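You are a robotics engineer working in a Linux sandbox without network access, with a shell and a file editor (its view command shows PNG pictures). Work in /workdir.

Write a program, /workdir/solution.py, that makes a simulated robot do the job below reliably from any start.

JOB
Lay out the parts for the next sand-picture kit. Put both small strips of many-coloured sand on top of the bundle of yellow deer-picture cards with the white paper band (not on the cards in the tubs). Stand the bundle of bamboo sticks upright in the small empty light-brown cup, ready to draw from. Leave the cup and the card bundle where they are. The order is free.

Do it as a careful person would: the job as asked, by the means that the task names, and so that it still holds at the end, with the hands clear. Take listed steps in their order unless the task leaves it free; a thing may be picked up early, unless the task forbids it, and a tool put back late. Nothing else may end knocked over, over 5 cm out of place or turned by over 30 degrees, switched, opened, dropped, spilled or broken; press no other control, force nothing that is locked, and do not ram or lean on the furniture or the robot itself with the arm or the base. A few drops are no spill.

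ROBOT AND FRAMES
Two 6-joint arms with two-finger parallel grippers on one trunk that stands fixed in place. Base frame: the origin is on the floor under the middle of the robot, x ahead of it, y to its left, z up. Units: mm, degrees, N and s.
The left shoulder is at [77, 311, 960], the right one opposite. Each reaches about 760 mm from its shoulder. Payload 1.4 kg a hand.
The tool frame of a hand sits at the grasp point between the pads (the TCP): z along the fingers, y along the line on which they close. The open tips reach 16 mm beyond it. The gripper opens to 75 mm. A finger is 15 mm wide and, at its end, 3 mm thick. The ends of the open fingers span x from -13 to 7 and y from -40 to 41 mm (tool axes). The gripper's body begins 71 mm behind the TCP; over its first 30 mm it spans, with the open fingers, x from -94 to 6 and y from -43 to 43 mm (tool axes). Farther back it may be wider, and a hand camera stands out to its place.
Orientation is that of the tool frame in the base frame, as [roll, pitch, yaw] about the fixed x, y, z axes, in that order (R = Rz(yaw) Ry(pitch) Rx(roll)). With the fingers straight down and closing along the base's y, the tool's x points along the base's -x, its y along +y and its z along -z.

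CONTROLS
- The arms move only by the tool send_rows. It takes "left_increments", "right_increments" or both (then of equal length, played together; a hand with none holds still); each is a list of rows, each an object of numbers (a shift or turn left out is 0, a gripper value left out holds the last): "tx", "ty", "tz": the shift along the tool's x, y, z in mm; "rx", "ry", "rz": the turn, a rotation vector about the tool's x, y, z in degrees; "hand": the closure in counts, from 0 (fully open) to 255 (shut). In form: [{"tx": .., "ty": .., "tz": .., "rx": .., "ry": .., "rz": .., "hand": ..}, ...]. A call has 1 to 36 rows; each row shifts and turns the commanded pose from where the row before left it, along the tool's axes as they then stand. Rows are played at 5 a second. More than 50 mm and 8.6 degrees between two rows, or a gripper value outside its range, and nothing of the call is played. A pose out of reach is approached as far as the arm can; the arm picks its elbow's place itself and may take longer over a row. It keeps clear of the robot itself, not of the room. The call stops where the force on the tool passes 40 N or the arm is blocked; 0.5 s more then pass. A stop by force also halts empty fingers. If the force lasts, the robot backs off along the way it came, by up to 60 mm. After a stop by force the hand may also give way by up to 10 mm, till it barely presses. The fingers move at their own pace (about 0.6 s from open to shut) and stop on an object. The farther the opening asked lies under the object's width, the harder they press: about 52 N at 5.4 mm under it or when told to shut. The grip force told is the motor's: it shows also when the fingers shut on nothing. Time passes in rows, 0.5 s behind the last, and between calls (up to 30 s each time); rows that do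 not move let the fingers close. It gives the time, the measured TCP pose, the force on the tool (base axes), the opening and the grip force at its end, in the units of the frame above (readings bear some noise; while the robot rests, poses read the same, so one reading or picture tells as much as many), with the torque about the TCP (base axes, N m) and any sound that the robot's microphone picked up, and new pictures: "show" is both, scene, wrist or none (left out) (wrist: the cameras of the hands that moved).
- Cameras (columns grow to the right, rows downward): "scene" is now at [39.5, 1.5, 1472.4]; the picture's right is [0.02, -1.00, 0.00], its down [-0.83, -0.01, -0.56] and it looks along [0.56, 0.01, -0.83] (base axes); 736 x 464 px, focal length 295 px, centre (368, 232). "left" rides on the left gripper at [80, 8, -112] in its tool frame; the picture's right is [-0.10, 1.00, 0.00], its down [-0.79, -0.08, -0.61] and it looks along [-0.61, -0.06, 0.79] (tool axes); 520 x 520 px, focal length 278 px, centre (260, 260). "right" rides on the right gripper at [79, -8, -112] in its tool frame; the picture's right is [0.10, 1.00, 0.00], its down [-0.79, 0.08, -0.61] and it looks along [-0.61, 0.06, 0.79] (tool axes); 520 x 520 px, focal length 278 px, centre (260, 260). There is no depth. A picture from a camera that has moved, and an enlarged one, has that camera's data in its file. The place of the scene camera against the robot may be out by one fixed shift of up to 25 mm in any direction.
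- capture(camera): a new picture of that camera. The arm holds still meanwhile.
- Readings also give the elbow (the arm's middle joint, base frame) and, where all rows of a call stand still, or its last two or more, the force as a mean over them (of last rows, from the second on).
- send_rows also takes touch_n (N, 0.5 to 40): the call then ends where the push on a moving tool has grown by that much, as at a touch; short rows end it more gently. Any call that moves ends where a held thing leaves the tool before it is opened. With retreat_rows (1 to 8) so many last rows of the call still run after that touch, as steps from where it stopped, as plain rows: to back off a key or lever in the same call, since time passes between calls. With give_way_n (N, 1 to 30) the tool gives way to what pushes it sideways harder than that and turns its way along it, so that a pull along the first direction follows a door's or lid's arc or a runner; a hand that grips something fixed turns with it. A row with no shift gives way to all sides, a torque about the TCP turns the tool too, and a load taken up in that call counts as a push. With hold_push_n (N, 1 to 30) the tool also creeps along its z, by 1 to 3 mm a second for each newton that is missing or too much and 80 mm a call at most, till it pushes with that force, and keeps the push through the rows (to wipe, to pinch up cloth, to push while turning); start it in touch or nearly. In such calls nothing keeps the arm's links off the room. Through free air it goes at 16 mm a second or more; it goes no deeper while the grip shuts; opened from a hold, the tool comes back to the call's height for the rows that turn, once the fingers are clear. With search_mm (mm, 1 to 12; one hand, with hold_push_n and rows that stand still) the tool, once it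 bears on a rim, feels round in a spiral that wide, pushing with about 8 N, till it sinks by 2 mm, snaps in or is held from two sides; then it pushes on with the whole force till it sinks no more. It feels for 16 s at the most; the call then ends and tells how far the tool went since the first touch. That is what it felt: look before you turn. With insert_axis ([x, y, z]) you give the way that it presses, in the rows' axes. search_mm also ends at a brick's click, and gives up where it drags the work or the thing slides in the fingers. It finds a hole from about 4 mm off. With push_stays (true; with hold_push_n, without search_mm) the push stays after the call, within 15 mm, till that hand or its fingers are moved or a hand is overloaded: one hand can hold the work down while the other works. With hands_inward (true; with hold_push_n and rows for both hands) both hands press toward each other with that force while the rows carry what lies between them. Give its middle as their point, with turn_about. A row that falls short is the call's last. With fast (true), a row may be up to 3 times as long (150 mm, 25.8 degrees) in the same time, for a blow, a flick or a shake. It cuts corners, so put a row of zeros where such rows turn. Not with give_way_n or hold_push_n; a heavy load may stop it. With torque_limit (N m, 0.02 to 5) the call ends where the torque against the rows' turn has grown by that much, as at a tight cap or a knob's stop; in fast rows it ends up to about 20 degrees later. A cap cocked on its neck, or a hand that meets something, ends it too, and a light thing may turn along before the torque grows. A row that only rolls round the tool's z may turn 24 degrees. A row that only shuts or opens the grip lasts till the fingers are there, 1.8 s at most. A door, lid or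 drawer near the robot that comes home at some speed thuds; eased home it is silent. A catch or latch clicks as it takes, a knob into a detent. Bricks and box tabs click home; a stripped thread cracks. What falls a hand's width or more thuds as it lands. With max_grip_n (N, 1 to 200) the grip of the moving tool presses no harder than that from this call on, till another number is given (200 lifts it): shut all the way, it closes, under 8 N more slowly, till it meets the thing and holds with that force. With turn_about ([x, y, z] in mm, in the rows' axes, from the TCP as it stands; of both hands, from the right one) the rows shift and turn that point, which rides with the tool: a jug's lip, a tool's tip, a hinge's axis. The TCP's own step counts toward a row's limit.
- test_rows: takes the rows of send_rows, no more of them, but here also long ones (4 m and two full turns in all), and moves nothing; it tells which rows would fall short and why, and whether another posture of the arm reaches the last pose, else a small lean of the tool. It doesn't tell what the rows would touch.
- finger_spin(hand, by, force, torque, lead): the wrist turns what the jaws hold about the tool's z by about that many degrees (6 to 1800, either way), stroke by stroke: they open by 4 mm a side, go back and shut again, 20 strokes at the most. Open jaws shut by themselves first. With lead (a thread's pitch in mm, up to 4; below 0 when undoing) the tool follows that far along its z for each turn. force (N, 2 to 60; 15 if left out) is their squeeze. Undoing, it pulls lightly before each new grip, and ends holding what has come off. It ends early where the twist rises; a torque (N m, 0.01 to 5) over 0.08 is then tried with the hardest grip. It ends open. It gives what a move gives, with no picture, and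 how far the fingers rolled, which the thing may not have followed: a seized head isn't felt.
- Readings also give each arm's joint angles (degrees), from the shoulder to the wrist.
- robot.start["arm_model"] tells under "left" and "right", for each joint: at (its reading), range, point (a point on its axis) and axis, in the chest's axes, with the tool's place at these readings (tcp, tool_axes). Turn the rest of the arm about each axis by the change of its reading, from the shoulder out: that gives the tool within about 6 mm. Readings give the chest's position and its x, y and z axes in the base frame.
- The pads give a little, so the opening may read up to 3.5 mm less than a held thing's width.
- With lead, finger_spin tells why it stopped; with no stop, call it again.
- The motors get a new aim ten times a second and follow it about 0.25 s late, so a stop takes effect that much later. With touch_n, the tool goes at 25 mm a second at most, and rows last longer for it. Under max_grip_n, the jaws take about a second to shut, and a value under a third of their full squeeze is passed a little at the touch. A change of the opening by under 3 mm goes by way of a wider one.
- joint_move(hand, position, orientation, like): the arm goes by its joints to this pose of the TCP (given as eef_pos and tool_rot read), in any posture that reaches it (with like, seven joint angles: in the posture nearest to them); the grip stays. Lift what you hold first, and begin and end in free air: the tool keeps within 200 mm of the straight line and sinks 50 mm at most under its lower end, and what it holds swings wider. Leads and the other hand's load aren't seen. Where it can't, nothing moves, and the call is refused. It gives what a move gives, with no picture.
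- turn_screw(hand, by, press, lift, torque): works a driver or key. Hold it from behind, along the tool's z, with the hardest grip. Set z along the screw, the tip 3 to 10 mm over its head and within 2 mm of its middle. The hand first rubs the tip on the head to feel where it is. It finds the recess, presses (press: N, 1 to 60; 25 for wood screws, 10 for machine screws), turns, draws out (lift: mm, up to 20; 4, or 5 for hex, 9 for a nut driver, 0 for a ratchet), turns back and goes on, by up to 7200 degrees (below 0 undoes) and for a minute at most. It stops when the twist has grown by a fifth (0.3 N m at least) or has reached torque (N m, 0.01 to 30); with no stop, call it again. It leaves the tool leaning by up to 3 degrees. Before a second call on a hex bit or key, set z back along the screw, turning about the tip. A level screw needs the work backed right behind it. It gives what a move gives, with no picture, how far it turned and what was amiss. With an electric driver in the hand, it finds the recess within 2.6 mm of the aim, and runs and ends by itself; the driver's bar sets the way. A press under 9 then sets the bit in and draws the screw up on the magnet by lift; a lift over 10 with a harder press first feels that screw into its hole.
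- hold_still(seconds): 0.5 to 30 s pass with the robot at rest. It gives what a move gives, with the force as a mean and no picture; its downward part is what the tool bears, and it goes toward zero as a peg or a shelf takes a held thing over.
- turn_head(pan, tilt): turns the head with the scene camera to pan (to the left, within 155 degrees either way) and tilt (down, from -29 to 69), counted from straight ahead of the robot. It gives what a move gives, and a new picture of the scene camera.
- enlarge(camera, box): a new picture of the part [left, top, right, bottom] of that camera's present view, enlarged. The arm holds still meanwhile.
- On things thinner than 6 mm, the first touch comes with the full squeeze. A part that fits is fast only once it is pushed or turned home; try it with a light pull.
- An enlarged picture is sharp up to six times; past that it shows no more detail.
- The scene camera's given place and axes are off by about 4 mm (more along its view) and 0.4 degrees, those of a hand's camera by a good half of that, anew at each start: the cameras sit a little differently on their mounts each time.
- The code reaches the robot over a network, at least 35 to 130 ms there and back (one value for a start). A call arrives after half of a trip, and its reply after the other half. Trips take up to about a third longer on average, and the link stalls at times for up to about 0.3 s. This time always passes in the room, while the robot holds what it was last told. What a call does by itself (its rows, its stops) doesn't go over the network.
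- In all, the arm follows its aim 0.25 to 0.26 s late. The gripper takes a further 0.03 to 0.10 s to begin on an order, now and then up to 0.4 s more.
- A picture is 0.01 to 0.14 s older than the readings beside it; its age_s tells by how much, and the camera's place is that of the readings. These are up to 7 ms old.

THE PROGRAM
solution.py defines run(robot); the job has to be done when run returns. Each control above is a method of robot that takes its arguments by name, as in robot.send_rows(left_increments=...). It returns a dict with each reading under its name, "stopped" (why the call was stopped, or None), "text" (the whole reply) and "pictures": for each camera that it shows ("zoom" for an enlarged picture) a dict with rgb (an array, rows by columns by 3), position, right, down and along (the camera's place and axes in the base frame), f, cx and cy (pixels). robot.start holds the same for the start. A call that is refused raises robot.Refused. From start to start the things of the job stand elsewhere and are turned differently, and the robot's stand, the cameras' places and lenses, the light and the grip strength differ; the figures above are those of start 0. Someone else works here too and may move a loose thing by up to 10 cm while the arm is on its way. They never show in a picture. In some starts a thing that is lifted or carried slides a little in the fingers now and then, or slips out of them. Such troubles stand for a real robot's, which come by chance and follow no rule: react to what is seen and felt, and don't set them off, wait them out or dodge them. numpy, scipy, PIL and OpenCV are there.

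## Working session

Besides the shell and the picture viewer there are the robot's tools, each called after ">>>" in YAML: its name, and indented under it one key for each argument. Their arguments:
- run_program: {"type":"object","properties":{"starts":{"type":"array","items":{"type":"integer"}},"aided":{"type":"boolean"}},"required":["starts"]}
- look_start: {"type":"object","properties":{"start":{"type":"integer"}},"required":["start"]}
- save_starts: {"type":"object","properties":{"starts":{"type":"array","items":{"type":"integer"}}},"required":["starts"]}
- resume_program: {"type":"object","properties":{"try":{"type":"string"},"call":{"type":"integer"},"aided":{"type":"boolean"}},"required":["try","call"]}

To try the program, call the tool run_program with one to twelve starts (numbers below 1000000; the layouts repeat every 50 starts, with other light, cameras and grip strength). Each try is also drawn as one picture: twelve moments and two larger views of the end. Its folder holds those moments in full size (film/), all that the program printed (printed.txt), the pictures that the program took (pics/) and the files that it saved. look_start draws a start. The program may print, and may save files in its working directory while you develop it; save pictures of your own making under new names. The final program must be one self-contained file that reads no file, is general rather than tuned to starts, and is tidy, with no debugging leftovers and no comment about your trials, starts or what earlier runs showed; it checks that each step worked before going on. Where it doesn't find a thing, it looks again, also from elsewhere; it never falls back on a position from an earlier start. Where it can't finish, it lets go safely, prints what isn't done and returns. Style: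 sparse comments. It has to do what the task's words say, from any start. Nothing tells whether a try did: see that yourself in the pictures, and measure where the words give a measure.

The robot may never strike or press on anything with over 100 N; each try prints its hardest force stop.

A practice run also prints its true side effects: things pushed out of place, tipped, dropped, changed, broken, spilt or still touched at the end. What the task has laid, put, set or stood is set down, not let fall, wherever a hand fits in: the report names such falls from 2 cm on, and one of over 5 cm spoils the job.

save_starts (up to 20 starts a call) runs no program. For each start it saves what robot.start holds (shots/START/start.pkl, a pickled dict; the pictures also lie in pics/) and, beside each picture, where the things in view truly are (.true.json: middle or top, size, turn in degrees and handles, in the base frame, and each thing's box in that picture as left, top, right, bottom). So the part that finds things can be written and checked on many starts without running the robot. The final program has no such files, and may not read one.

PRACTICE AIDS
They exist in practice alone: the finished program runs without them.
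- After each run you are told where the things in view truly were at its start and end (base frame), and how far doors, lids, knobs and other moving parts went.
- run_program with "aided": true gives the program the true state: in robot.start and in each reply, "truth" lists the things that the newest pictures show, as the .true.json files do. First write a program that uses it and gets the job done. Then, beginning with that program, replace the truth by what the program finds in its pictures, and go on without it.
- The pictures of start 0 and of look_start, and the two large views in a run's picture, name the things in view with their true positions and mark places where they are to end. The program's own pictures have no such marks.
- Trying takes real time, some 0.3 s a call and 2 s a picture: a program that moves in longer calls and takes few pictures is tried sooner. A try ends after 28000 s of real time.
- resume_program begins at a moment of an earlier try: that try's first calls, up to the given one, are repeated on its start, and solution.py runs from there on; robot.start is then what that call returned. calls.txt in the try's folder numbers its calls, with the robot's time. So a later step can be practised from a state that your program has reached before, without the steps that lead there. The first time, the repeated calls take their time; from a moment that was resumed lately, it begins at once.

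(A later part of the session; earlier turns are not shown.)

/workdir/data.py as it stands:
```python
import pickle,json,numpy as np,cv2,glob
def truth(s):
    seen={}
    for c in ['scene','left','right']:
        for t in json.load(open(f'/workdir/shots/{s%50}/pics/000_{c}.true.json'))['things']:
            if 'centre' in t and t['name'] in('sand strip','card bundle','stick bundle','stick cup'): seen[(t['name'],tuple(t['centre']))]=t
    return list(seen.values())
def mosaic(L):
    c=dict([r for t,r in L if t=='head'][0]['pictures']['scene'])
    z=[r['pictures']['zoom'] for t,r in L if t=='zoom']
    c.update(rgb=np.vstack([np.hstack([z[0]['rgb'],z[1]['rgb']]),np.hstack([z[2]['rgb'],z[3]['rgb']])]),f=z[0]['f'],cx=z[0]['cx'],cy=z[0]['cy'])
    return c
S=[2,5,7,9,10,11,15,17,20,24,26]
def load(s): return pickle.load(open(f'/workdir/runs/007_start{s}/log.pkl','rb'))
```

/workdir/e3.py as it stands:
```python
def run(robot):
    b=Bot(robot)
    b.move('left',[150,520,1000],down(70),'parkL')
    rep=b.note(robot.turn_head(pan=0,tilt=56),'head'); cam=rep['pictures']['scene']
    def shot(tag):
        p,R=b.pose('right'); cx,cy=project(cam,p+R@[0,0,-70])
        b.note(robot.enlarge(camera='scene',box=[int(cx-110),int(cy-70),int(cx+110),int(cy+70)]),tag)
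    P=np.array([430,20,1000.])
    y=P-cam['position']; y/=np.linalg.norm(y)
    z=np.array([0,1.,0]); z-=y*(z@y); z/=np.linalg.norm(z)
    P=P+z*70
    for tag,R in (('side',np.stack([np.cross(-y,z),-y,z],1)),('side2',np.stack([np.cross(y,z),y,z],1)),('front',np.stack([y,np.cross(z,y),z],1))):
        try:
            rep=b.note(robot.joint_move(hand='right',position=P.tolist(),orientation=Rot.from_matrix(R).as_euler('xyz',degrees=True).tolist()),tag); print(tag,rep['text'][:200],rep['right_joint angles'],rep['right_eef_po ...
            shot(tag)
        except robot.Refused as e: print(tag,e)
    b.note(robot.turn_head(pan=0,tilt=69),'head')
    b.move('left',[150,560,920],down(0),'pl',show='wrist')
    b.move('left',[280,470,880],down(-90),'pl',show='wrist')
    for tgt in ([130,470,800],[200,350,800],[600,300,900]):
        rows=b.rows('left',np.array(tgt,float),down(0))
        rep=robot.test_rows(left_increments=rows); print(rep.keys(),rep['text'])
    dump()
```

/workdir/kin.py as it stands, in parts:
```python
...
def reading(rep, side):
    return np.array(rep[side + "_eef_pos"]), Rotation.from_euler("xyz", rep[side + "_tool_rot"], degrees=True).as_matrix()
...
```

View /workdir/v/m.png

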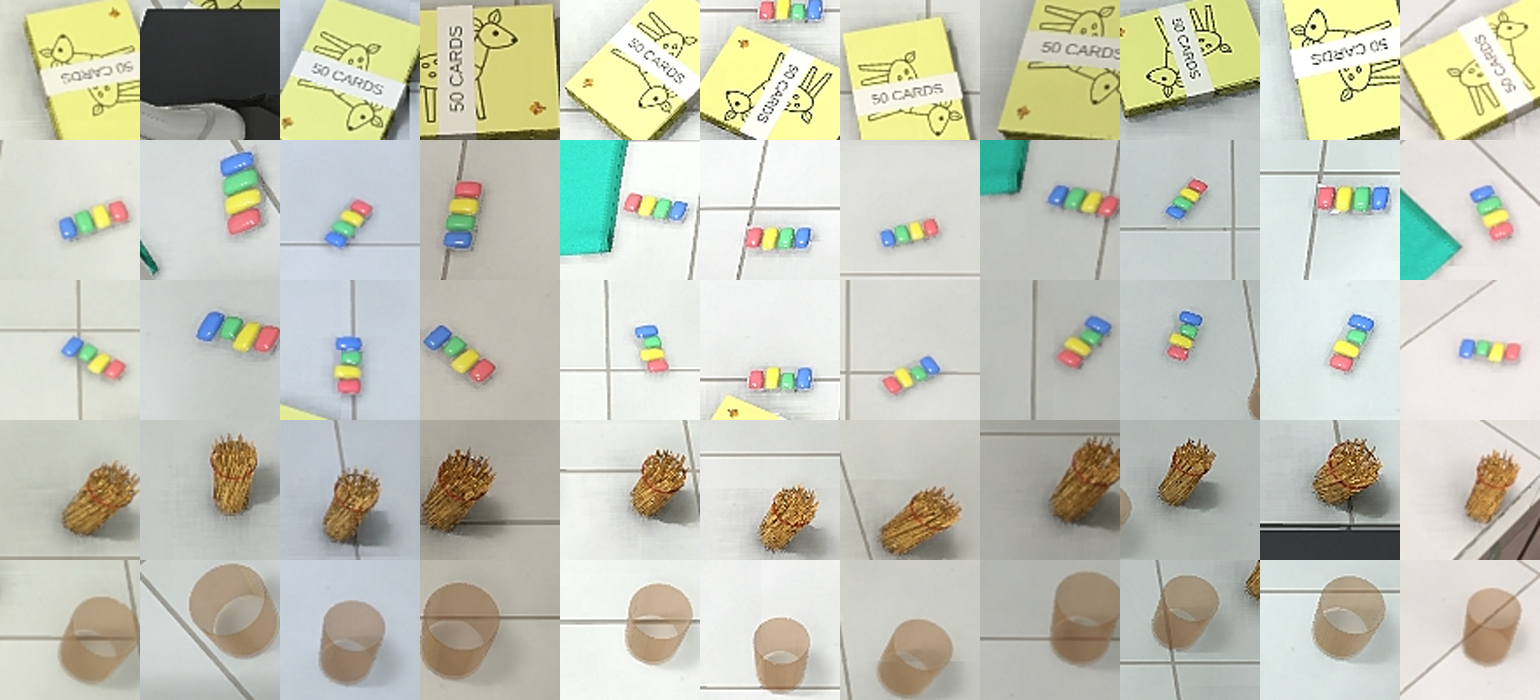

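```bash
cd /workdir; mkdir -p src; cat > src/a_head.py <<'E'
"""Lay out a sand-picture kit: both sand strips onto the card bundle, the stick bundle into the cup.

All places are kept in a frame tied to the counter's tile joints. Every hand picture is aligned
to these joints, which tells where the hand truly is. Units: mm and degrees.
"""
import copy
from dataclasses import dataclass, replace
from functools import cached_property

import cv2
import numpy as np
from scipy.optimize import least_squares
from scipy.spatial import cKDTree
from scipy.spatial.transform import Rotation

TABLE = 760.0
TILE = np.array([237.3, 227.6])
UP = np.array([0.0, 0.0, 1.0])
CARDS = np.array([117.0, 76.0, 20.0])
STRIP = np.array([54.0, 23.0, 6.0])
POD_PITCH = 12.8
# Round things as (height, radius) pairs.
CUP = ((0.0, 19.0), (48.0, 22.3))
STICKS = ((0.0, 12.5), (46.0, 15.0), (58.0, 14.5))
CUP_HEIGHT, CUP_FLOOR, STICKS_HEIGHT, STICKS_WIDTH = 48.0, 4.0, 64.0, 30.0

SHOULDER = {"left": np.array([60.0, 300.0, 960.0]), "right": np.array([60.0, -300.0, 960.0])}
UPPER_ARM, FOREARM, ELBOW_BEND, WRIST = 264.0, 252.25, 13.76, 74.0
TOOL = np.array([44.0, 0.0, 166.3])
REACH = 800.0


def rot(axis, deg):
    c, s = np.cos(np.radians(deg)), np.sin(np.radians(deg))
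    i, j = (axis + 1) % 3, (axis + 2) % 3
    R = np.eye(3)
    R[i, i] = R[j, j] = c
    R[j, i], R[i, j] = s, -s
    return R


def turn(vector):
    return cv2.Rodrigues(np.radians(np.asarray(vector, float)))[0]


def turn_between(R0, R1):
    return Rotation.from_matrix(R1 @ R0.T).as_rotvec(degrees=True)


def level(heading):
    return np.array([np.cos(np.radians(heading)), np.sin(np.radians(heading)), 0.0])


def heading_of(v):
    return np.degrees(np.arctan2(v[1], v[0]))


def wrap(value, period=360.0):
    return (value + period / 2) % period - period / 2


def apart(a, b):
    return float(np.hypot(a[0] - b[0], a[1] - b[1]))


E
cat > src/b_see.py <<'E'
class View:
    """A picture with its camera's pose and its colour masks."""

    def __init__(self, picture):
        self.rgb, self.f = picture["rgb"], picture["f"]
        self.centre = np.array([picture["cx"], picture["cy"]], float)
        self.position = np.array(picture["position"], float)
        self.axes = np.stack([picture["right"], picture["down"], picture["along"]], 1)

    def moved(self, R, t):
        view = copy.copy(self)
        view.position, view.axes = R @ self.position + t, R @ self.axes
        return view

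    def rays(self, uv):
        xy = (np.asarray(uv, float) - self.centre) / self.f
        return xy @ self.axes[:, :2].T + self.axes[:, 2]

    def on_plane(self, uv, z):
        d = self.rays(uv)
        return self.position + d * ((z - self.position[2]) / np.minimum(d[..., 2:], -0.02))

    def project(self, p):
        d = (np.asarray(p, float) - self.position) @ self.axes
        return self.centre + self.f * d[..., :2] / np.maximum(d[..., 2:], 5.0)

    def pixel_size(self, p):
        return max((p - self.position) @ self.axes[:, 2], 5.0) / self.f

    def shows(self, points):
        """The share of the points that lie in the picture and behind no dark part of the robot."""
        u, v = np.atleast_2d(self.project(points)).astype(int).T
        h, w = self.hidden.shape
        inside = (u >= 0) & (u < w) & (v >= 0) & (v < h)
        return np.mean(inside & ~self.hidden[v.clip(0, h - 1), u.clip(0, w - 1)])

    @cached_property
    def hsv(self):
        """Hue, saturation and brightness, with the white tiles as the reference."""
        image = cv2.GaussianBlur(self.rgb.astype(np.float32), (0, 0), 0.8)
        sample = image[::4, ::4].reshape(-1, 3)
        top, low = sample.max(1), sample.min(1)
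        pale = sample[(low > 85) & (top < 252) & (top - low < 0.18 * top)]
        white = np.median(pale / pale.mean(1, keepdims=True), 0) * np.median(pale) if len(pale) > 50 else 180.0
        return cv2.split(cv2.cvtColor((image / white).astype(np.float32), cv2.COLOR_RGB2HSV))

    def colour(self, hue, spread, low, high=1.0, bright=0.2):
        h, s, v = self.hsv
        return (abs(wrap(h - hue)) < spread) & (s > low) & (s <= high) & (v > bright)

    @cached_property
    def hidden(self):
        _, s, v = self.hsv
        return morph(((v < 0.47) & (s < 0.22)) | (v < 0.12), cv2.MORPH_OPEN, 3)

    @cached_property
    def joints(self):
        """Sub-pixel points on thin dark lines between pale areas, and the lines' directions."""
        grey = cv2.GaussianBlur(np.log(self.rgb.astype(np.float32).mean(2) + 8), (0, 0), 1.5)
        gx, gy, gxx, gyy, gxy = (cv2.Sobel(grey, -1, i, j, scale=0.125 * (i + j))
                                 for i, j in ((1, 0), (0, 1), (2, 0), (0, 2), (1, 1)))
        across = 0.5 * np.arctan2(2 * gxy, gxx - gyy)
        curve = (gxx + gyy) / 2 + np.hypot((gxx - gyy) / 2, gxy)
        nx, ny = np.cos(across), np.sin(across)
        shift = -(gx * nx + gy * ny) / np.maximum(curve, 1e-6)
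        ridge = (curve > 0.004) & (abs(shift * nx) <= 0.55) & (abs(shift * ny) <= 0.55)
        v, u = np.nonzero(np.pad(ridge[7:-7, 7:-7], 7))
        normal = np.stack([nx[v, u], ny[v, u]], 1)
        uv = np.stack([u, v], 1) + normal * shift[v, u, None] + 0.5
        _, sat, val = self.hsv
        a, b = (tuple((uv + side * 5.5 * normal).astype(int).T[::-1]) for side in (1, -1))
        pale = (np.maximum(sat[a], sat[b]) < 0.14) & (val[a] > 0.48) & (abs(val[a] - val[b]) < 0.12 * val[a])
        return uv[pale], normal[pale] @ [[0, 1], [-1, 0]]


def morph(mask, operation, radius):
    size = 2 * int(round(radius)) + 1
    kernel = cv2.getStructuringElement(cv2.MORPH_ELLIPSE, (size, size))
    return cv2.morphologyEx(mask.astype(np.uint8), operation, kernel) > 0


def joints_on_table(view, within):
    uv, along = view.joints
    p = view.on_plane(uv, TABLE)
    d = view.on_plane(uv + along, TABLE) - p
    near = np.linalg.norm(p[:, :2] - view.position[:2], axis=1) < within
    return uv[near], p[near], np.degrees(np.arctan2(d[near, 1], d[near, 0]))


def robust_fit(residuals, x, mean, information, scales, noise=1.0):
    """Gauss-Newton with a prior and outlier weights that tighten; gives x and its information."""
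    for scale in scales:
        for _ in range(3):
            r = residuals(x)
            J = np.stack([(residuals(x + step) - r) / 1e-3 for step in np.eye(len(x)) * 1e-3], 1)
            w = (abs(J).max(1) < 500) / (1 + (r / scale) ** 2) ** 2 / (noise * scale) ** 2
            H = J.T @ (J * w[:, None]) + information
            x = x - np.linalg.solve(H, J.T @ (w * r) + information @ (x - mean))
    return x, H


class Tiles:
    """The lattice of tile joints as the scene camera sees it, and that camera's tilt and height."""

    def __init__(self, view):
        uv, p, direction = joints_on_table(view, 1000)
        angle = np.degrees(np.angle(np.exp(4j * np.radians(direction)).sum())) / 4
        for _ in range(3):
            off = wrap(direction - angle, 90)
            angle += np.median(off[abs(off) < 6])
        uv, p, direction = (a[abs(off) < 6] for a in (uv, p, direction))
        _, self.angle, self.phase, scale = max(
            self.vote(view, p, direction, a, s) for a in (angle, angle + 90) for s in np.arange(0.95, 1.05, 0.005))
        family = self.family(direction)

        def residuals(x):
            self.angle, self.phase = x[0], x[1:3]
            R = turn([x[3], x[4], 0])
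            self.correction = R, view.position - R @ view.position + x[5] * UP
            return self.misfit(view.moved(*self.correction), uv, family)

        x = np.array([self.angle, *self.phase, 0, 0, (scale - 1) * (view.position[2] - TABLE)])
        x, _ = robust_fit(residuals, x, x, np.diag(np.array([2, 20, 20, 0.4, 0.4, 10]) ** -2.0), (3, 1.5, 0.7), 5)
        good = abs(residuals(x)) < 1.2
        p = view.moved(*self.correction).on_plane(uv, TABLE)[:, :2]
        self.seen = []
        for k in (0, 1):
            points = p[good & (family == k)]
            dense = cKDTree(points).query_ball_point(points, 25, return_length=True) >= 12
            self.seen.append(cKDTree(points[dense]))

    @staticmethod
    def vote(view, p, direction, angle, scale):
        coordinates = (view.position + (p - view.position) * scale) @ rot(2, angle)
        family = (abs(wrap(direction - angle, 180)) < 45).astype(int)
        total, phase = 0, []
        for k in (0, 1):
            counts = np.histogram(coordinates[family == k, k] % TILE[k], 120, (0, TILE[k]))[0]
            counts = sum(np.roll(counts, i) * (3 - abs(i)) for i in range(-2, 3))
            total += counts.max()
            phase.append((counts.argmax() + 0.5) * TILE[k] / 120)
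        return total, angle, tuple(phase), scale

    def family(self, direction):
        return (abs(wrap(direction - self.angle, 180)) < 45).astype(int)

    def misfit(self, view, uv, family):
        """Pixel distances of points from the nearest joint of their family."""
        normal = rot(2, self.angle).T[family]
        d = view.on_plane(uv, TABLE) - view.position
        off = wrap(((d + view.position) * normal).sum(1) - np.asarray(self.phase)[family], TILE[family])
        return off * view.f / np.linalg.norm(d, axis=1) * -d[:, 2] / np.hypot(d[:, 2], (d * normal).sum(1))

    def align(self, view_at, mean, covariance):
        """The parameters with which view_at(parameters) fits the joints best, or None."""
        information, results = np.linalg.inv(covariance), []
        for scales in ((25, 12, 6, 3), (8, 4, 2)):
            x = mean
            for gate, steps in ((60, scales), (15, (2, 1))):
                uv, p, direction = joints_on_table(view_at(x), 700)
                family = self.family(direction)
                distance = np.choose(family, [tree.query(p[:, :2])[0] for tree in self.seen])
                keep = (distance < gate) & (abs(wrap(direction - self.angle, 90)) < gate / 4 + 2)
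                uv, family = uv[keep], family[keep]
                if len(uv) < 60:
                    break
                x, H = robust_fit(lambda y: self.misfit(view_at(y), uv, family), x, mean, information, steps, 4)
            else:
                good = abs(self.misfit(view_at(x), uv, family)) < 1.5
                surprise = (x - mean) @ information @ (x - mean)
                if good.sum() > 100 and surprise < 60:
                    results.append((good.sum() - surprise, x, np.linalg.inv(H)))
        return max(results, key=lambda r: r[0])[1:] if results else None


@dataclass(eq=False)
class Thing:
    """A thing's foot point and axes; round things have their axis as z."""
    kind: str
    foot: np.ndarray
    axes: np.ndarray
    score: float = 1.0
    seen: float = 1.0

    @property
    def heading(self):
        return heading_of(self.axes[:, 0])

    @property
    def upright(self):
        return self.axes[2, 2] > 0.8

    @property
    def middle(self):
        return self.foot + self.axes[:, 2] * SHAPES[self.kind][:, 2].max() / 2

    @property
    def points(self):
        return self.foot + SHAPES[self.kind] @ self.axes.T

    def local(self, p):
        return (p - self.foot) @ self.axes


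def box_shape(size):
    return np.array([[x, y, z] for x in (-0.5, 0.5) for y in (-0.5, 0.5) for z in (0, 1)]) * size


def round_shape(profile):
    return np.array([level(a) * r + z * UP for z, r in profile for a in range(0, 360, 15)])


SHAPES = {"cards": box_shape(CARDS), "strip": box_shape(STRIP), "cup": round_shape(CUP), "sticks": round_shape(STICKS)}


def standing(kind, x):
    return Thing(kind, np.array([x[0], x[1], TABLE]), rot(2, x[2] if len(x) > 2 else 0))


def lying_sticks(x):
    axes = rot(2, x[2]) @ rot(1, 88)
    return Thing("sticks", np.array([x[0], x[1], TABLE + 14]) - axes[:, 2] * STICKS[-1][0] / 2, axes)


def in_reach(p):
    return p[0] > 0 and min(apart(p, s) for s in SHOULDER.values()) < REACH


class Patch:
    """A coloured patch of a view, to be matched with a thing's silhouette."""

    def __init__(self, view, mask, hidden):
        self.view, self.mask = view, mask
        self.hidden = morph(hidden, cv2.MORPH_DILATE, 3)
        self.hidden[:2] = self.hidden[-2:] = self.hidden[:, :2] = self.hidden[:, -2:] = True
        contours = cv2.findContours(mask.astype(np.uint8), cv2.RETR_EXTERNAL, cv2.CHAIN_APPROX_NONE)[0]
        edge = np.vstack(contours)[:, 0] if contours else np.zeros((0, 2), int)
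        edge = edge[~self.hidden[edge[:, 1], edge[:, 0]]]
        self.edge = edge[::len(edge) // 250 + 1] + 0.5

    def hull(self, thing):
        uv = self.view.project(thing.points)
        return uv[cv2.convexHull(uv.astype(np.float32), returnPoints=False)[:, 0]]

    def misfit(self, thing):
        """How far each edge point lies outside the silhouette, in mm."""
        hull = self.hull(thing)
        normal = (np.roll(hull, -1, 0) - hull) @ [[0, -1], [1, 0]]
        normal /= np.linalg.norm(normal, axis=1, keepdims=True) + 1e-9
        outside = (self.edge @ normal.T - (hull * normal).sum(1)).max(1) + 0.5
        return outside * self.view.pixel_size(thing.middle)

    def rate(self, thing):
        """The thing with its overlap score and the share of it that is in view."""
        hull = self.hull(thing).clip(-5000, 5000)
        model = cv2.fillConvexPoly(np.zeros(self.mask.shape, np.uint8), np.rint(hull - 0.5).astype(np.int32), 1) > 0
        free = ~self.hidden
        score = (model & self.mask & free).sum() / max(((model | self.mask) & free).sum(), 1)
        return replace(thing, score=score, seen=(model & free).sum() / max(cv2.contourArea(hull.astype(np.float32)), 1))

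    def fit(self, make, starts):
        found = []
        for x in starts if len(self.edge) > 15 else ():
            for scale in (4, 1):
                x = least_squares(lambda y: self.misfit(make(y)), x, loss="cauchy", f_scale=scale, max_nfev=25).x
            found.append(self.rate(make(x)))
        return found


def blobs(view, mask, z, smallest, largest):
    """Connected parts of a mask whose area at height z is within bounds: (place, label), and the labels."""
    count, labels, stats, centres = cv2.connectedComponentsWithStats(mask.astype(np.uint8))
    parts = []
    for i in range(1, count):
        p = view.on_plane(centres[i] + 0.5, z)
        if stats[i, 4] >= 5 and smallest < stats[i, 4] * view.pixel_size(p) ** 2 < largest and in_reach(p):
            parts.append((p, i))
    return parts, labels


def filled(mask):
    contours = cv2.findContours(mask.astype(np.uint8), cv2.RETR_EXTERNAL, cv2.CHAIN_APPROX_SIMPLE)[0]
    return cv2.drawContours(np.zeros(mask.shape, np.uint8), contours, -1, 1, -1) > 0


def best(things, least):
    things = [t for t in things if t.score > least and t.seen > 0.12]
    return max(things, key=lambda t: t.score + 0.1 * t.seen, default=None)


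def find_cards(view, cover=False):
    top = TABLE + CARDS[2]
    yellow = morph(view.colour(59, 13, 0.16, bright=0.12), cv2.MORPH_OPEN, 1)
    pods = morph(view.colour(59, 180, 0.25) & ~view.colour(59, 16, 0), cv2.MORPH_DILATE, 1)
    parts, labels = blobs(view, yellow, top, 15, 16000)
    found = []
    for seed, _ in blobs(view, yellow, top, 500, 16000)[0]:
        if any(apart(seed, t.foot) < 50 and t.score > 0.8 for t in found):
            continue
        mask = np.isin(labels, [i for p, i in parts if apart(p, seed) < 100])
        v, u = np.nonzero(mask)
        hull = cv2.convexHull(np.stack([u, v], 1).astype(np.int32))
        solid = cv2.fillConvexPoly(np.zeros(mask.shape, np.uint8), hull, 1) > 0
        patch = Patch(view, solid, view.hidden | cover)
        rim = morph(mask, cv2.MORPH_DILATE, 1.5)
        patch.edge = patch.edge[rim[tuple(patch.edge.astype(int).T[::-1])]]
        flat = view.on_plane(hull[:, 0] + 0.5, top)[:, :2]
        edges = np.roll(flat, -1, 0) - flat
        longest = edges[np.argsort(-np.linalg.norm(edges, axis=1))[:3]]
        starts = []
        for heading in {round(heading_of(e) / 5) * 5 % 90 + quarter for e in longest for quarter in (0, 90)}:
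            axes = rot(2, heading)[:2, :2]
            low, high = (flat @ axes).min(0), (flat @ axes).max(0)
            options = [{a + s / 2, b - s / 2} if b - a < s - 10 else {(a + b) / 2} for a, b, s in zip(low, high, CARDS)]
            starts += [[*(axes @ [a, b]), heading] for a in options[0] for b in options[1]]
        starts.sort(key=lambda x: -patch.rate(standing("cards", x)).score)
        for cards in patch.fit(lambda x: standing("cards", x), starts[:4]):
            band = cards.foot + np.array([[x, y, CARDS[2]] for x in (-6, 6) for y in range(-32, 33, 4)]) @ cards.axes.T
            u, v = view.project(band).astype(int).clip(0, np.array(mask.shape[::-1]) - 1).T
            in_view = ~(patch.hidden | pods)[v, u]
            if in_view.sum() < 8 or mask[v, u][in_view].mean() < 0.4:
                found.append(cards)
    return best(found, 0.75)


def wood_mask(view, size):
    """The bamboo's strong orange-brown, with the gaps between single sticks closed."""
    mask = view.colour(24, 22, 0.44, bright=0.1)
    return filled(morph(morph(mask, cv2.MORPH_CLOSE, 1.2 / size), cv2.MORPH_OPEN, max(1.5 / size, 1)))


def near_size(view):
    return (view.position[2] - TABLE - 30) * 1.1 / view.f


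def find_sticks(view):
    parts, labels = blobs(view, wood_mask(view, near_size(view)), TABLE + 30, 300, 4000)
    found = []
    for p, i in parts:
        patch = Patch(view, labels == i, view.hidden)
        found += patch.fit(lambda x: standing("sticks", x), [p[:2]])
        v, u = np.nonzero(patch.mask)
        flat = view.on_plane(np.stack([u, v], 1), TABLE + 14)
        axis = np.linalg.eigh(np.cov(flat[:, :2].T))[1][:, 1]
        red = view.colour(4, 11, 0.45, bright=0.1)[v, u]
        if red.sum() > 3 and (flat[red].mean(0) - flat.mean(0))[:2] @ axis < 0:
            axis = -axis
        lying = patch.fit(lying_sticks, [[*flat.mean(0)[:2], heading_of(axis)]])
        found += [replace(t, score=t.score - 0.03) for t in lying]
    return best(found, 0.7)


def find_cup(view, cover=False):
    size = near_size(view)
    wood = morph(wood_mask(view, size), cv2.MORPH_DILATE, 2.5 / size)
    brown = view.colour(27, 13, 0.115, 0.5, 0.3) & ~wood
    brown = filled(morph(morph(brown, cv2.MORPH_OPEN, max(0.8 / size, 1)), cv2.MORPH_CLOSE, 2 / size))
    parts, labels = blobs(view, brown, TABLE + 24, 120, 5000)
    foreign = morph(view.colour(27, 180, 0.2) & ~view.colour(27, 15, 0), cv2.MORPH_OPEN, 2)
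    found = []
    for seed, _ in blobs(view, brown, TABLE + 24, 400, 5000)[0]:
        mask = np.isin(labels, [i for p, i in parts if apart(p, seed) < 45])
        found += Patch(view, mask, view.hidden | wood | foreign | cover).fit(lambda x: standing("cup", x), [seed[:2]])
    return best(found, 0.72)


def on_cards(cards, p, margin=0.0):
    return cards is not None and bool(np.all(abs(cards.local(p)[..., :2]) < CARDS[:2] / 2 - margin))


def pod_rows(view, z):
    """Pixels of the red, green and blue pod of every strip that lies at about that height."""
    red, green, blue = ([p for p, _ in blobs(view, view.colour(hue, spread, 0.27), z, 25, 450)[0]]
                        for hue, spread in ((354, 16), (132, 24), (218, 18)))
    rows = []
    for g in green:
        pairs = [(np.linalg.norm((r + 2 * b) / 3 - g) + abs(apart(r, b) - 3 * POD_PITCH) / 3, r, b)
                 for r in red if apart(r, g) < 40 for b in blue if apart(b, g) < 22]
        error, r, b = min(pairs, key=lambda pair: pair[0], default=(np.inf, None, None))
        if error < 6:
            rows.append(view.project(np.array([r, g, b])))
    return rows


def strip_at(view, row, z):
    r, g, b = view.on_plane(row, z + 3.5)
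    middle = 0.43 * r + 0.21 * g + 0.36 * b
    return Thing("strip", np.array([middle[0], middle[1], z]), rot(2, heading_of(b - r)), apart(r, b) / 3 / POD_PITCH)


def find_strips(view, cards):
    """Strips on the bare counter or on the card bundle; those in a finished kit are left out."""
    strips = []
    for row in pod_rows(view, TABLE + 12):
        strip = strip_at(view, row, TABLE + CARDS[2])
        if not on_cards(cards, strip.foot):
            strip = strip_at(view, row, TABLE)
            ring = strip.foot + np.array([level(a) * [36, 20, 0] for a in range(0, 360, 15)]) @ strip.axes.T
            u, v = view.project(ring).astype(int).clip(0, np.array(view.rgb.shape[1::-1]) - 1).T
            beside_cards = cards is not None and apart(cards.foot, strip.foot) < 110
            if view.colour(56, 16, 0.12)[v, u].mean() > 0.4 and not beside_cards:
                continue
        strips.append(strip)
    return strips


E
cat > t6.py <<'E'
import time,sys
exec(open('src/a_head.py').read()+open('src/b_see.py').read())
from data import *
np.set_printoptions(precision=1,suppress=True,linewidth=200)
for s in S:
    t0=time.time(); v=View(mosaic(load(s))); T=Tiles(v); t1=time.time(); v=v.moved(*T.correction)
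    cards=find_cards(v); cup=find_cup(v); st=find_sticks(v); ss=find_strips(v,cards)
    tr=truth(s); P=[];Q=[]; txt=[]
    for th,n in [(cards,'card bundle'),(cup,'stick cup'),(st,'stick bundle')]+[(x,'sand strip') for x in ss]:
        if th is None: txt.append(n+' MISSING'); continue
        t=min([t for t in tr if t['name']==n],key=lambda t:apart(t['centre'],th.foot))
        P.append(th.foot[:2]);Q.append(t['centre'][:2]); txt.append(f"{th.score:.2f}/{th.seen:.2f}"+('' if th.upright else 'LYING')+(f" {wrap(th.heading-t['yaw'],180):.1f}" if n[0]=='c' or 'sand' in n else ''))
    P=np.array(P);Q=np.array(Q); a=(P-P.mean(0))@[1,1j]; b=(Q-Q.mean(0))@[1,1j]; k=(b*a.conj()).sum()/(abs(a)**2).sum()
    print(s,f'ang {T.angle:.1f} dz {(v.position-mosaic(load(s))["position"])[2]:.1f}',[t.n for t in T.seen],'shift',(P-Q).mean(0),f'sc {abs(k):.4f} res',abs(a*k-b),txt,f'{t1-t0:.1f} {time.time()-t1:.1f}s')
E
python3 t6.py
```

```text
2 ang -0.1 dz -0.2 [2500, 2699] shift [-10.2 -17.8] sc 0.9977 res [0.4 2.8 2.  0.6 0.8] ['0.95/1.02 2.3', '0.98/1.04', '0.71/1.05', '1.02/1.00 1.6', '1.01/1.00 -0.3'] 1.0 1.2s
5 ang 44.9 dz -1.5 [1980, 2115] shift [ 10.2 -15.8] sc 1.0053 res [1.1 0.8 1.1 1. ] ['card bundle MISSING', '0.96/1.03', '0.74/1.05', '1.02/1.00 1.3', '1.02/1.00 0.4'] 0.4 0.9s
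7 ang 0.2 dz -0.3 [2243, 2514] shift [-13.   -2.8] sc 1.0075 res [0.8 0.2 0.5 0.8] ['0.81/1.03 -0.4', '0.96/1.05', 'stick bundle MISSING', '1.03/1.00 1.1', '1.02/1.00 1.6'] 0.4 1.0s
9 ang 0.2 dz 1.9 [2533, 2759] shift [ 0.1 17.9] sc 1.0060 res [1.  0.5 0.9 1.5 0.4] ['0.96/1.03 0.3', '0.98/1.04', '0.76/1.04', '1.01/1.00 1.7', '1.02/1.00 0.5'] 0.4 1.0s
10 ang 0.2 dz -0.3 [2390, 2533] shift [  5.7 -20.8] sc 1.0027 res [0.5 0.1 0.2 0.3] ['0.98/1.03 0.5', '0.96/1.05', 'stick bundle MISSING', '1.03/1.00 2.1', '1.02/1.00 -0.4'] 0.4 0.9s
11 ang -0.1 dz 2.6 [2071, 2177] shift [-23.2  -6.8] sc 1.0066 res [1.2 0.4 0.3 0.9 1. ] ['0.96/1.04 -0.7', '0.96/1.05', '0.73/1.05', '1.02/1.00 1.8', '1.03/1.00 -1.2'] 0.4 0.8s
15 ang -0.4 dz 0.4 [2390, 2664] shift [-23.2   3.7] sc 1.0082 res [0.8 0.9 0.7 0.9 0.4] ['0.95/1.03 1.6', '0.97/1.05', '0.76/1.05', '1.02/1.00 -0.3', '1.02/1.00 1.5'] 0.4 1.0s
17 ang -0.3 dz -2.3 [2348, 2270] shift [  4.  -23.2] sc 1.0057 res [1.2 1.3 0.7 1.2 1.7] ['0.94/1.02 -0.1', '0.96/1.04', '0.76/1.04', '1.03/1.00 2.3', '1.03/1.00 0.4'] 0.3 0.9s
20 ang 0.1 dz -2.6 [2060, 2120] shift [13.4  8.1] sc 1.0014 res [2.  2.1 4.3 1.6 1.5] ['0.96/1.04 -0.6', '0.97/1.04', '0.72/1.07', '1.05/1.00 -1.1', '1.04/1.00 1.5'] 0.4 1.0s
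24 ang -0.1 dz 3.4 [2348, 2427] shift [ 14.1 -11. ] sc 1.0048 res [1.2 1.3 0.5 0.7 0.6] ['0.94/1.02 -0.1', '0.98/1.05', '0.77/1.01', '1.02/1.00 2.0', '1.02/1.00 -0.2'] 0.4 0.9s
26 ang 45.3 dz -2.6 [1568, 2150] shift [ 3.8 -9.6] sc 1.0007 res [0.5 0.8 1.4 0.7] ['0.97/1.03 0.5', '0.95/1.06', 'stick bundle MISSING', '1.01/1.00 1.0', '1.03/1.00 0.4'] 0.4 0.7s
```

```bash
cd /workdir; sed -i 's/TILE = np.array(\[237.3, 227.6\])/TILE = np.array([238.3, 228.6])/; s/POD_PITCH = 12.8/POD_PITCH = 13.1/' src/a_head.py; cat > t7.py <<'E'
import time,sys
exec(open('src/a_head.py').read()+open('src/b_see.py').read())
from data import *
np.set_printoptions(precision=1,suppress=True,linewidth=200)
def crop(v,th,mask,r=55):
    c=v.project(th.middle); r=r/v.pixel_size(th.middle); k=150/r
    M=np.array([[k,0,150-k*(c[0]-.5)],[0,k,150-k*(c[1]-.5)]])
    im=cv2.warpAffine(v.rgb,M,(300,300),flags=cv2.INTER_CUBIC); m=cv2.warpAffine(mask.astype(np.uint8),M,(300,300),flags=cv2.INTER_NEAREST)
    cv2.drawContours(im,cv2.findContours(m,cv2.RETR_LIST,cv2.CHAIN_APPROX_NONE)[0],-1,(0,0,255),1)
    uv=((v.project(th.points)-c)*k+150).astype(np.int32); cv2.polylines(im,[cv2.convexHull(uv)],True,(0,255,0),1)
    return im
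out=[]
for s in [7,10,26,9,20]:
    v=View(mosaic(load(s))); T=Tiles(v); v=v.moved(*T.correction)
    m=wood_mask(v,near_size(v)); t=[t for t in truth(s) if t['name']=='stick bundle'][0]
    parts,lab=blobs(v,m,790,100,9000); p,i=min(parts,key=lambda q:apart(q[0],t['centre']))
    th=Patch(v,lab==i,v.hidden).fit(lambda x:standing('sticks',x),[p[:2]])[0]; print(th.score); out.append(crop(v,th,m))
L=pickle.load(open('runs/005_start3/log.pkl','rb'))
v=View([r for t,r in L if t=='head'][0]['pictures']['scene']); T=Tiles(v)
for t,r in L:
    if 'right' in r.get('pictures',{}) and t!='start':
        w=View(r['pictures']['right']); tcp=np.array(r['right_eef_pos'])
        at=lambda x:w.moved(turn(x[:3]),tcp-turn(x[:3])@tcp+x[3:])
        t0=time.time(); x,C=T.align(at,np.zeros(6),np.diag([9,9,9,400,400,100.])); w=at(x)
        a,b=find_sticks(w),find_cup(w); print(x,round(time.time()-t0,2),[(q.foot,round(q.score,2),round(q.seen,2),q.upright) if q else None for q in(a,b)])
        if a and len(out)<10: out.append(crop(w,a,wood_mask(w,near_size(w))))
while len(out)%5: out.append(out[0]*0)
cv2.imwrite('v/m.png',np.vstack([np.hstack(out[i:i+5]) for i in range(0,len(out),5)])[...,::-1])
E
python3 t7.py
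```

```text
0.6774519716885743
0.7049723756906078
0.6717112922002328
0.759073359073359
0.7229813664596273
[  2.6  -0.8  -0.2   1.4 -15.7   0.3] 0.44 [None, (array([ 481.5, -154.4,  760. ]), np.float64(0.98), np.float64(1.04), np.True_)]
[  2.5  -0.7  -0.3   1.1 -16.1  -0.2] 0.41 [None, (array([ 481. , -154.2,  760. ]), np.float64(0.98), np.float64(0.8), np.True_)]
[  2.6  -0.8  -0.2   1.6 -16.5   0.3] 0.43 [(array([ 440.4, -265.9,  760. ]), np.float64(0.85), np.float64(0.95), np.True_), (array([ 481. , -154.1,  760. ]), np.float64(0.98), np.float64(0.67), np.True_)]
[  2.4  -0.5  -0.1   0.8 -15.3  -0.3] 0.38 [(array([ 441.6, -264.6,  760. ]), np.float64(0.74), np.float64(1.05), np.True_), (array([ 481.5, -154.5,  760. ]), np.float64(0.98), np.float64(1.04), np.True_)]
[  2.3  -0.1  -0.1   1.2 -14.7  -1.4] 0.33 [(array([ 442.1, -263.1,  760. ]), np.float64(0.85), np.float64(0.89), np.True_), (array([ 481.3, -154.7,  760. ]), np.float64(0.97), np.float64(1.03), np.True_)]
[  2.3  -0.   -0.2   0.9 -15.2  -2.1] 0.32 [(array([ 443.2, -266.9,  760. ]), np.float64(0.94), np.float64(0.59), np.True_), (array([ 480.5, -154.9,  760. ]), np.float64(0.96), np.float64(1.02), np.True_)]
[  2.   -0.2   0.2  -1.6 -17.7   0.8] 0.32 [(array([ 443.8, -268. ,  760. ]), np.float64(0.92), np.float64(0.52), np.True_), (array([ 481.7, -153.7,  760. ]), np.float64(0.97), np.float64(1.03), np.True_)]
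[  2.1  -0.3  -0.2   1.3 -18.1   0.4] 0.34 [(array([ 443.4, -267. ,  760. ]), np.float64(0.83), np.float64(1.02), np.True_), (array([ 481.4, -154. ,  760. ]), np.float64(0.97), np.float64(1.03), np.True_)]
[  2.4   0.2  -0.4  -0.3 -13.9  -3.4] 0.26 [None, (array([ 481.7, -155.2,  760. ]), np.float64(0.97), np.float64(1.03), np.True_)]
[  2.2   0.4  -0.2  -2.6 -12.5  -2.6] 0.36 [(array([ 442.8, -265.2,  760. ]), np.float64(0.87), np.float64(0.36), np.True_), (array([ 482.2, -154.9,  760. ]), np.float64(0.97), np.float64(1.04), np.True_)]
```

View /workdir/v/m.png

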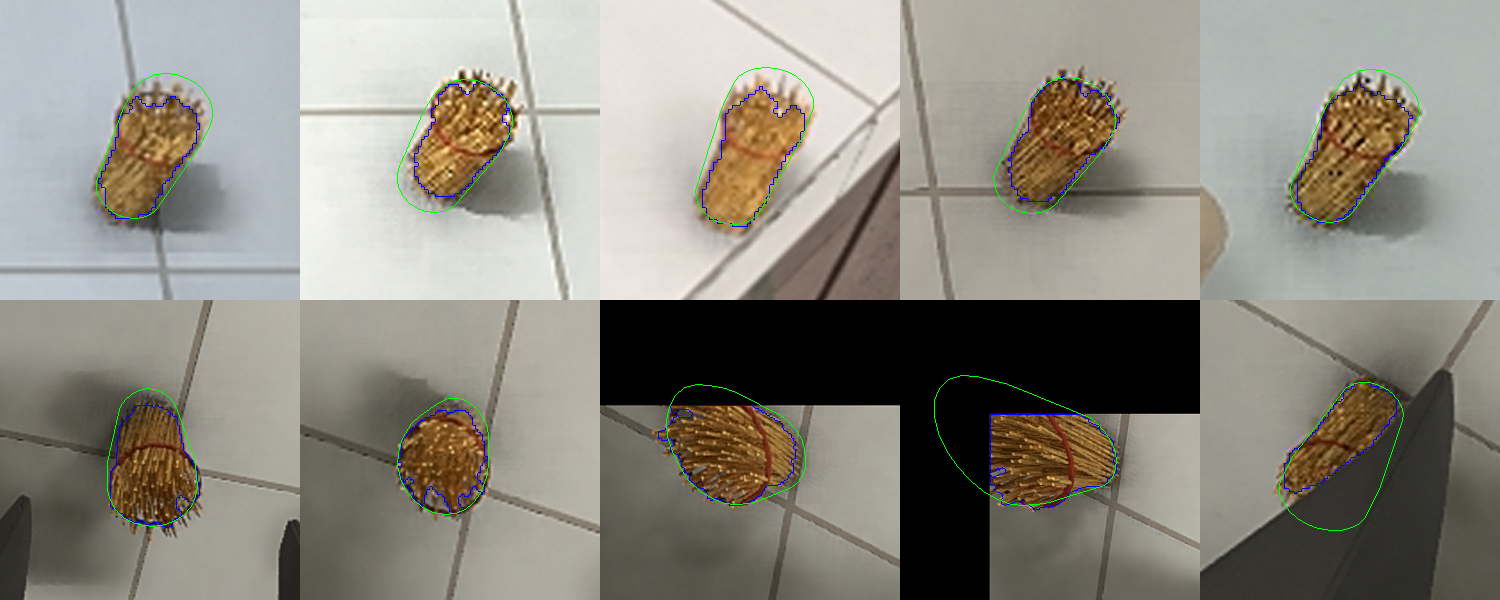

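```bash
cd /workdir; cat > t8.py <<'E'
import time,sys
exec(open('src/a_head.py').read()+open('src/b_see.py').read())
from data import *
np.set_printoptions(precision=1,suppress=True,linewidth=200)
obs=[]
def add(v,s,shift):
    m=wood_mask(v,near_size(v)); t=[t for t in truth(s) if t['name']=='stick bundle'][0]
    parts,lab=blobs(v,m,790,300,9000)
    if not parts: return
    p,i=min(parts,key=lambda q:apart(q[0],t['centre']))
    if apart(p,t['centre'])<60: obs.append((s,Patch(v,lab==i,v.hidden),np.array(t['centre'][:2])+shift))
def cupshift(v,s): return find_cup(v).foot[:2]-[t for t in truth(s) if t['name']=='stick cup'][0]['centre'][:2]
for s in S:
    v=View(mosaic(load(s))); T=Tiles(v); v=v.moved(*T.correction); add(v,s,cupshift(v,s))
for s in(0,3):
  L=pickle.load(open(f'runs/005_start{s}/log.pkl','rb'))
  v=View([r for t,r in L if t=='head'][0]['pictures']['scene']); T=Tiles(v); sh=cupshift(v.moved(*T.correction),s)
  for t,r in L:
    if 'right' in r.get('pictures',{}) and t!='start':
        w=View(r['pictures']['right']); tcp=np.array(r['right_eef_pos'])
        at=lambda x:w.moved(turn(x[:3]),tcp-turn(x[:3])@tcp+x[3:])
        x,C=T.align(at,np.zeros(6),np.diag([9,9,9,400,400,100.])); add(at(x),s,sh)
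def res(x):
    SHAPES['sticks']=round_shape(((x[0],x[1]),(42,x[2]),(x[3],x[4])))
    return np.concatenate([p.misfit(standing('sticks',c)) for s,p,c in obs])
x=least_squares(res,[4,10,14.5,54,13],loss='soft_l1',f_scale=1).x; print(x); res(x)
for s,p,c in obs:
    th=p.fit(lambda x:standing('sticks',x),[c])[0]; print(s,th.foot[:2]-c,round(th.score,2),round(th.seen,2),end=' | ')
v=View(mosaic(load(5))); T=Tiles(v); v=v.moved(*T.correction)
import builtins
ob=best
def best(t,l): print([(q.foot,round(q.heading),round(q.score,2),round(q.seen,2)) for q in t]); return ob(t,l)
find_cards(v)
E
python3 t8.py
```

```text
[ 4.5 10.3 13.2 54.1 13.9]
2 [-0.8 -0.1] 0.92 1.05 | 5 [ 0.1 -0.8] 0.93 1.07 | 7 [ 0.3 -0.8] 0.88 1.05 | 9 [ 0.4 -0.5] 0.93 1.06 | 10 [ 0.1 -0.3] 0.9 1.06 | 11 [ 0.4 -0.7] 0.93 1.07 | 15 [-1.7 -0.1] 0.94 1.06 | 17 [-1.1 -0.2] 0.94 1.04 | 20 [ 0.5 -0.9] 0.93 1.07 | 24 [-0.7  0.2] 0.92 1.05 | 26 [-0.6  0. ] 0.84 1.09 | 0 [ 2.2 -2. ] 0.77 1.06 | 0 [ 2.4 -2. ] 0.76 1.05 | 0 [ 2.3 -2.2] 0.87 1.04 | 0 [ 1.6 -2.2] 0.75 1.05 | 0 [ 1.5 -1.8] 0.8 1.04 | 3 [ 1.  -1.6] 0.8 1.07 | 3 [ 0.9 -1.2] 0.86 1.05 | 3 [ 1.5 -0.9] 0.92 1.02 | 3 [ 0.9 -1.5] 0.84 1.05 | 3 [ 2.5 -0.2] 0.92 0.95 | 3 [1.9 0.9] 0.93 0.77 | 3 [1.3 0.4] 0.93 0.65 | 3 [1.1 0.2] 0.9 1.04 | 3 [2. 1.] 0.9 0.47 | [(array([176.2, 416.3, 760. ]), -21, np.float64(0.64), np.float64(0.42)), (array([176.2, 416.3, 760. ]), 159, np.float64(0.64), np.float64(0.42))]
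```

```bash
cd /workdir; sed -i 's/^STICKS = .*/STICKS = ((4.0, 10.3), (42.0, 13.3), (54.0, 13.9))/' src/a_head.py; cat > t9.py <<'E'
import time,sys
exec(open('src/a_head.py').read()+open('src/b_see.py').read())
from kin import reading
import pickle
from scipy.ndimage import map_coordinates
np.set_printoptions(precision=1,suppress=True,linewidth=200)
def tips(view,p,R,opening):
    grey=cv2.GaussianBlur(view.rgb.astype(np.float32).mean(2),(0,0),0.7)
    out=[]
    xs,ys=np.arange(-12,14,0.1),np.arange(-10,12,0.1)
    for sign in(1,-1):
        X,Y=np.meshgrid(xs,ys,indexing='ij')
        uv=view.project(p+np.stack([X+5,sign*(opening/2+Y),0*X+16],-1)@R.T)-0.5
        im=map_coordinates(grey,[uv[...,1],uv[...,0]],order=1)
        lo,hi=np.percentile(im,[5,70])
        dark=im<(lo+hi)/2
        n,lab=cv2.connectedComponents(dark.astype(np.uint8)); 
        row=lab[0]; 
        if hi<1.8*lo or not row.any(): return None
        m=lab==np.bincount(row[row>0]).argmax()
        i=np.nonzero(m.sum(1)>10)[0].max()
        if i>len(xs)-5 or i<50: return None
        inner=np.mean([ys[np.nonzero(m[j])[0].min()] for j in range(i-40,i-15)])
        outer=np.mean([ys[np.nonzero(m[j])[0].max()] for j in range(i-40,i-15)])
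        out.append([xs[i],inner,outer])
    return np.array(out)
for h in('left','right'):
    A=[]
    for s in range(30):
        st=pickle.load(open(f'shots/{s}/start.pkl','rb')); v=View(st['pictures'][h]); p,R=reading(st,h)
        o=tips(v,p,R,75)
        if o is not None:
            A.append(np.r_[o[:,0].mean(),o[0,0]-o[1,0],(o[0,1]-o[1,1])/2,o[:,1].mean(),(o[:,2]-o[:,1]).mean(),st[h+'_opening'],R.T@(v.position-p)])
    A=np.array(A); print(h,len(A)); print(A[:8]); print(np.round(np.median(A,0),2).tolist(),np.round(A.std(0),2).tolist())
E
python3 t9.py
```

```text
left 29
[[  -3.1   -0.3   -0.7    0.8    4.9   74.8   78.2    7.1 -112.3]
 [  -3.9   -0.7    1.4   -1.2    5.1   74.9   78.1    8.4 -111.8]
 [   0.7   -0.3    0.3    1.1    5.1   74.9   79.9    9.  -112.2]
 [   0.5    0.    -0.4   -0.1    4.9   75.1   80.     8.4 -111.9]
 [  -2.3    0.5    0.4    1.6    5.    74.9   79.5    8.9 -112.2]
 [   1.3    0.1    0.8   -0.2    5.1   74.6   80.9    8.  -112.3]
 [   1.9    0.1    1.2    0.3    5.    75.    81.1    8.6 -111.9]
 [  -1.2    0.2   -0.4   -0.5    4.7   74.7   79.9    6.9 -112.2]]
[0.45, 0.1, 0.3, 0.41, 5.0, 75.0, 79.88, 8.11, -112.04] [1.77, 0.3, 1.25, 0.75, 0.16, 0.14, 0.94, 0.83, 0.15]
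right 21
[[   4.5  -10.7    7.    -3.     5.4   75.1   78.4   -7.1 -111.9]
 [   2.3    0.4    2.6    0.5    5.1   74.8   80.7   -7.1 -111.9]
 [  -1.9    0.     0.     2.2    5.1   75.    80.1   -7.  -112. ]
 [   1.4    0.2   -1.1    1.8    5.2   75.1   80.6   -7.9 -111.7]
 [   1.2   -0.3   -0.8    0.1    5.    75.1   79.1   -8.7 -111.9]
 [   1.5    0.2   -1.9    1.3    5.2   74.9   78.6   -7.4 -111.9]
 [   1.1    0.1   -1.5    0.6    5.    75.1   80.7   -7.8 -111.8]
 [  -0.     0.    -0.2   -0.4    4.9   75.1   79.1   -6.7 -111.7]]
[1.25, 0.0, -0.7, 0.49, 5.09, 75.0, 79.99, -7.94, -111.88] [2.72, 3.12, 2.18, 1.13, 0.82, 0.12, 0.86, 0.78, 0.08]
```

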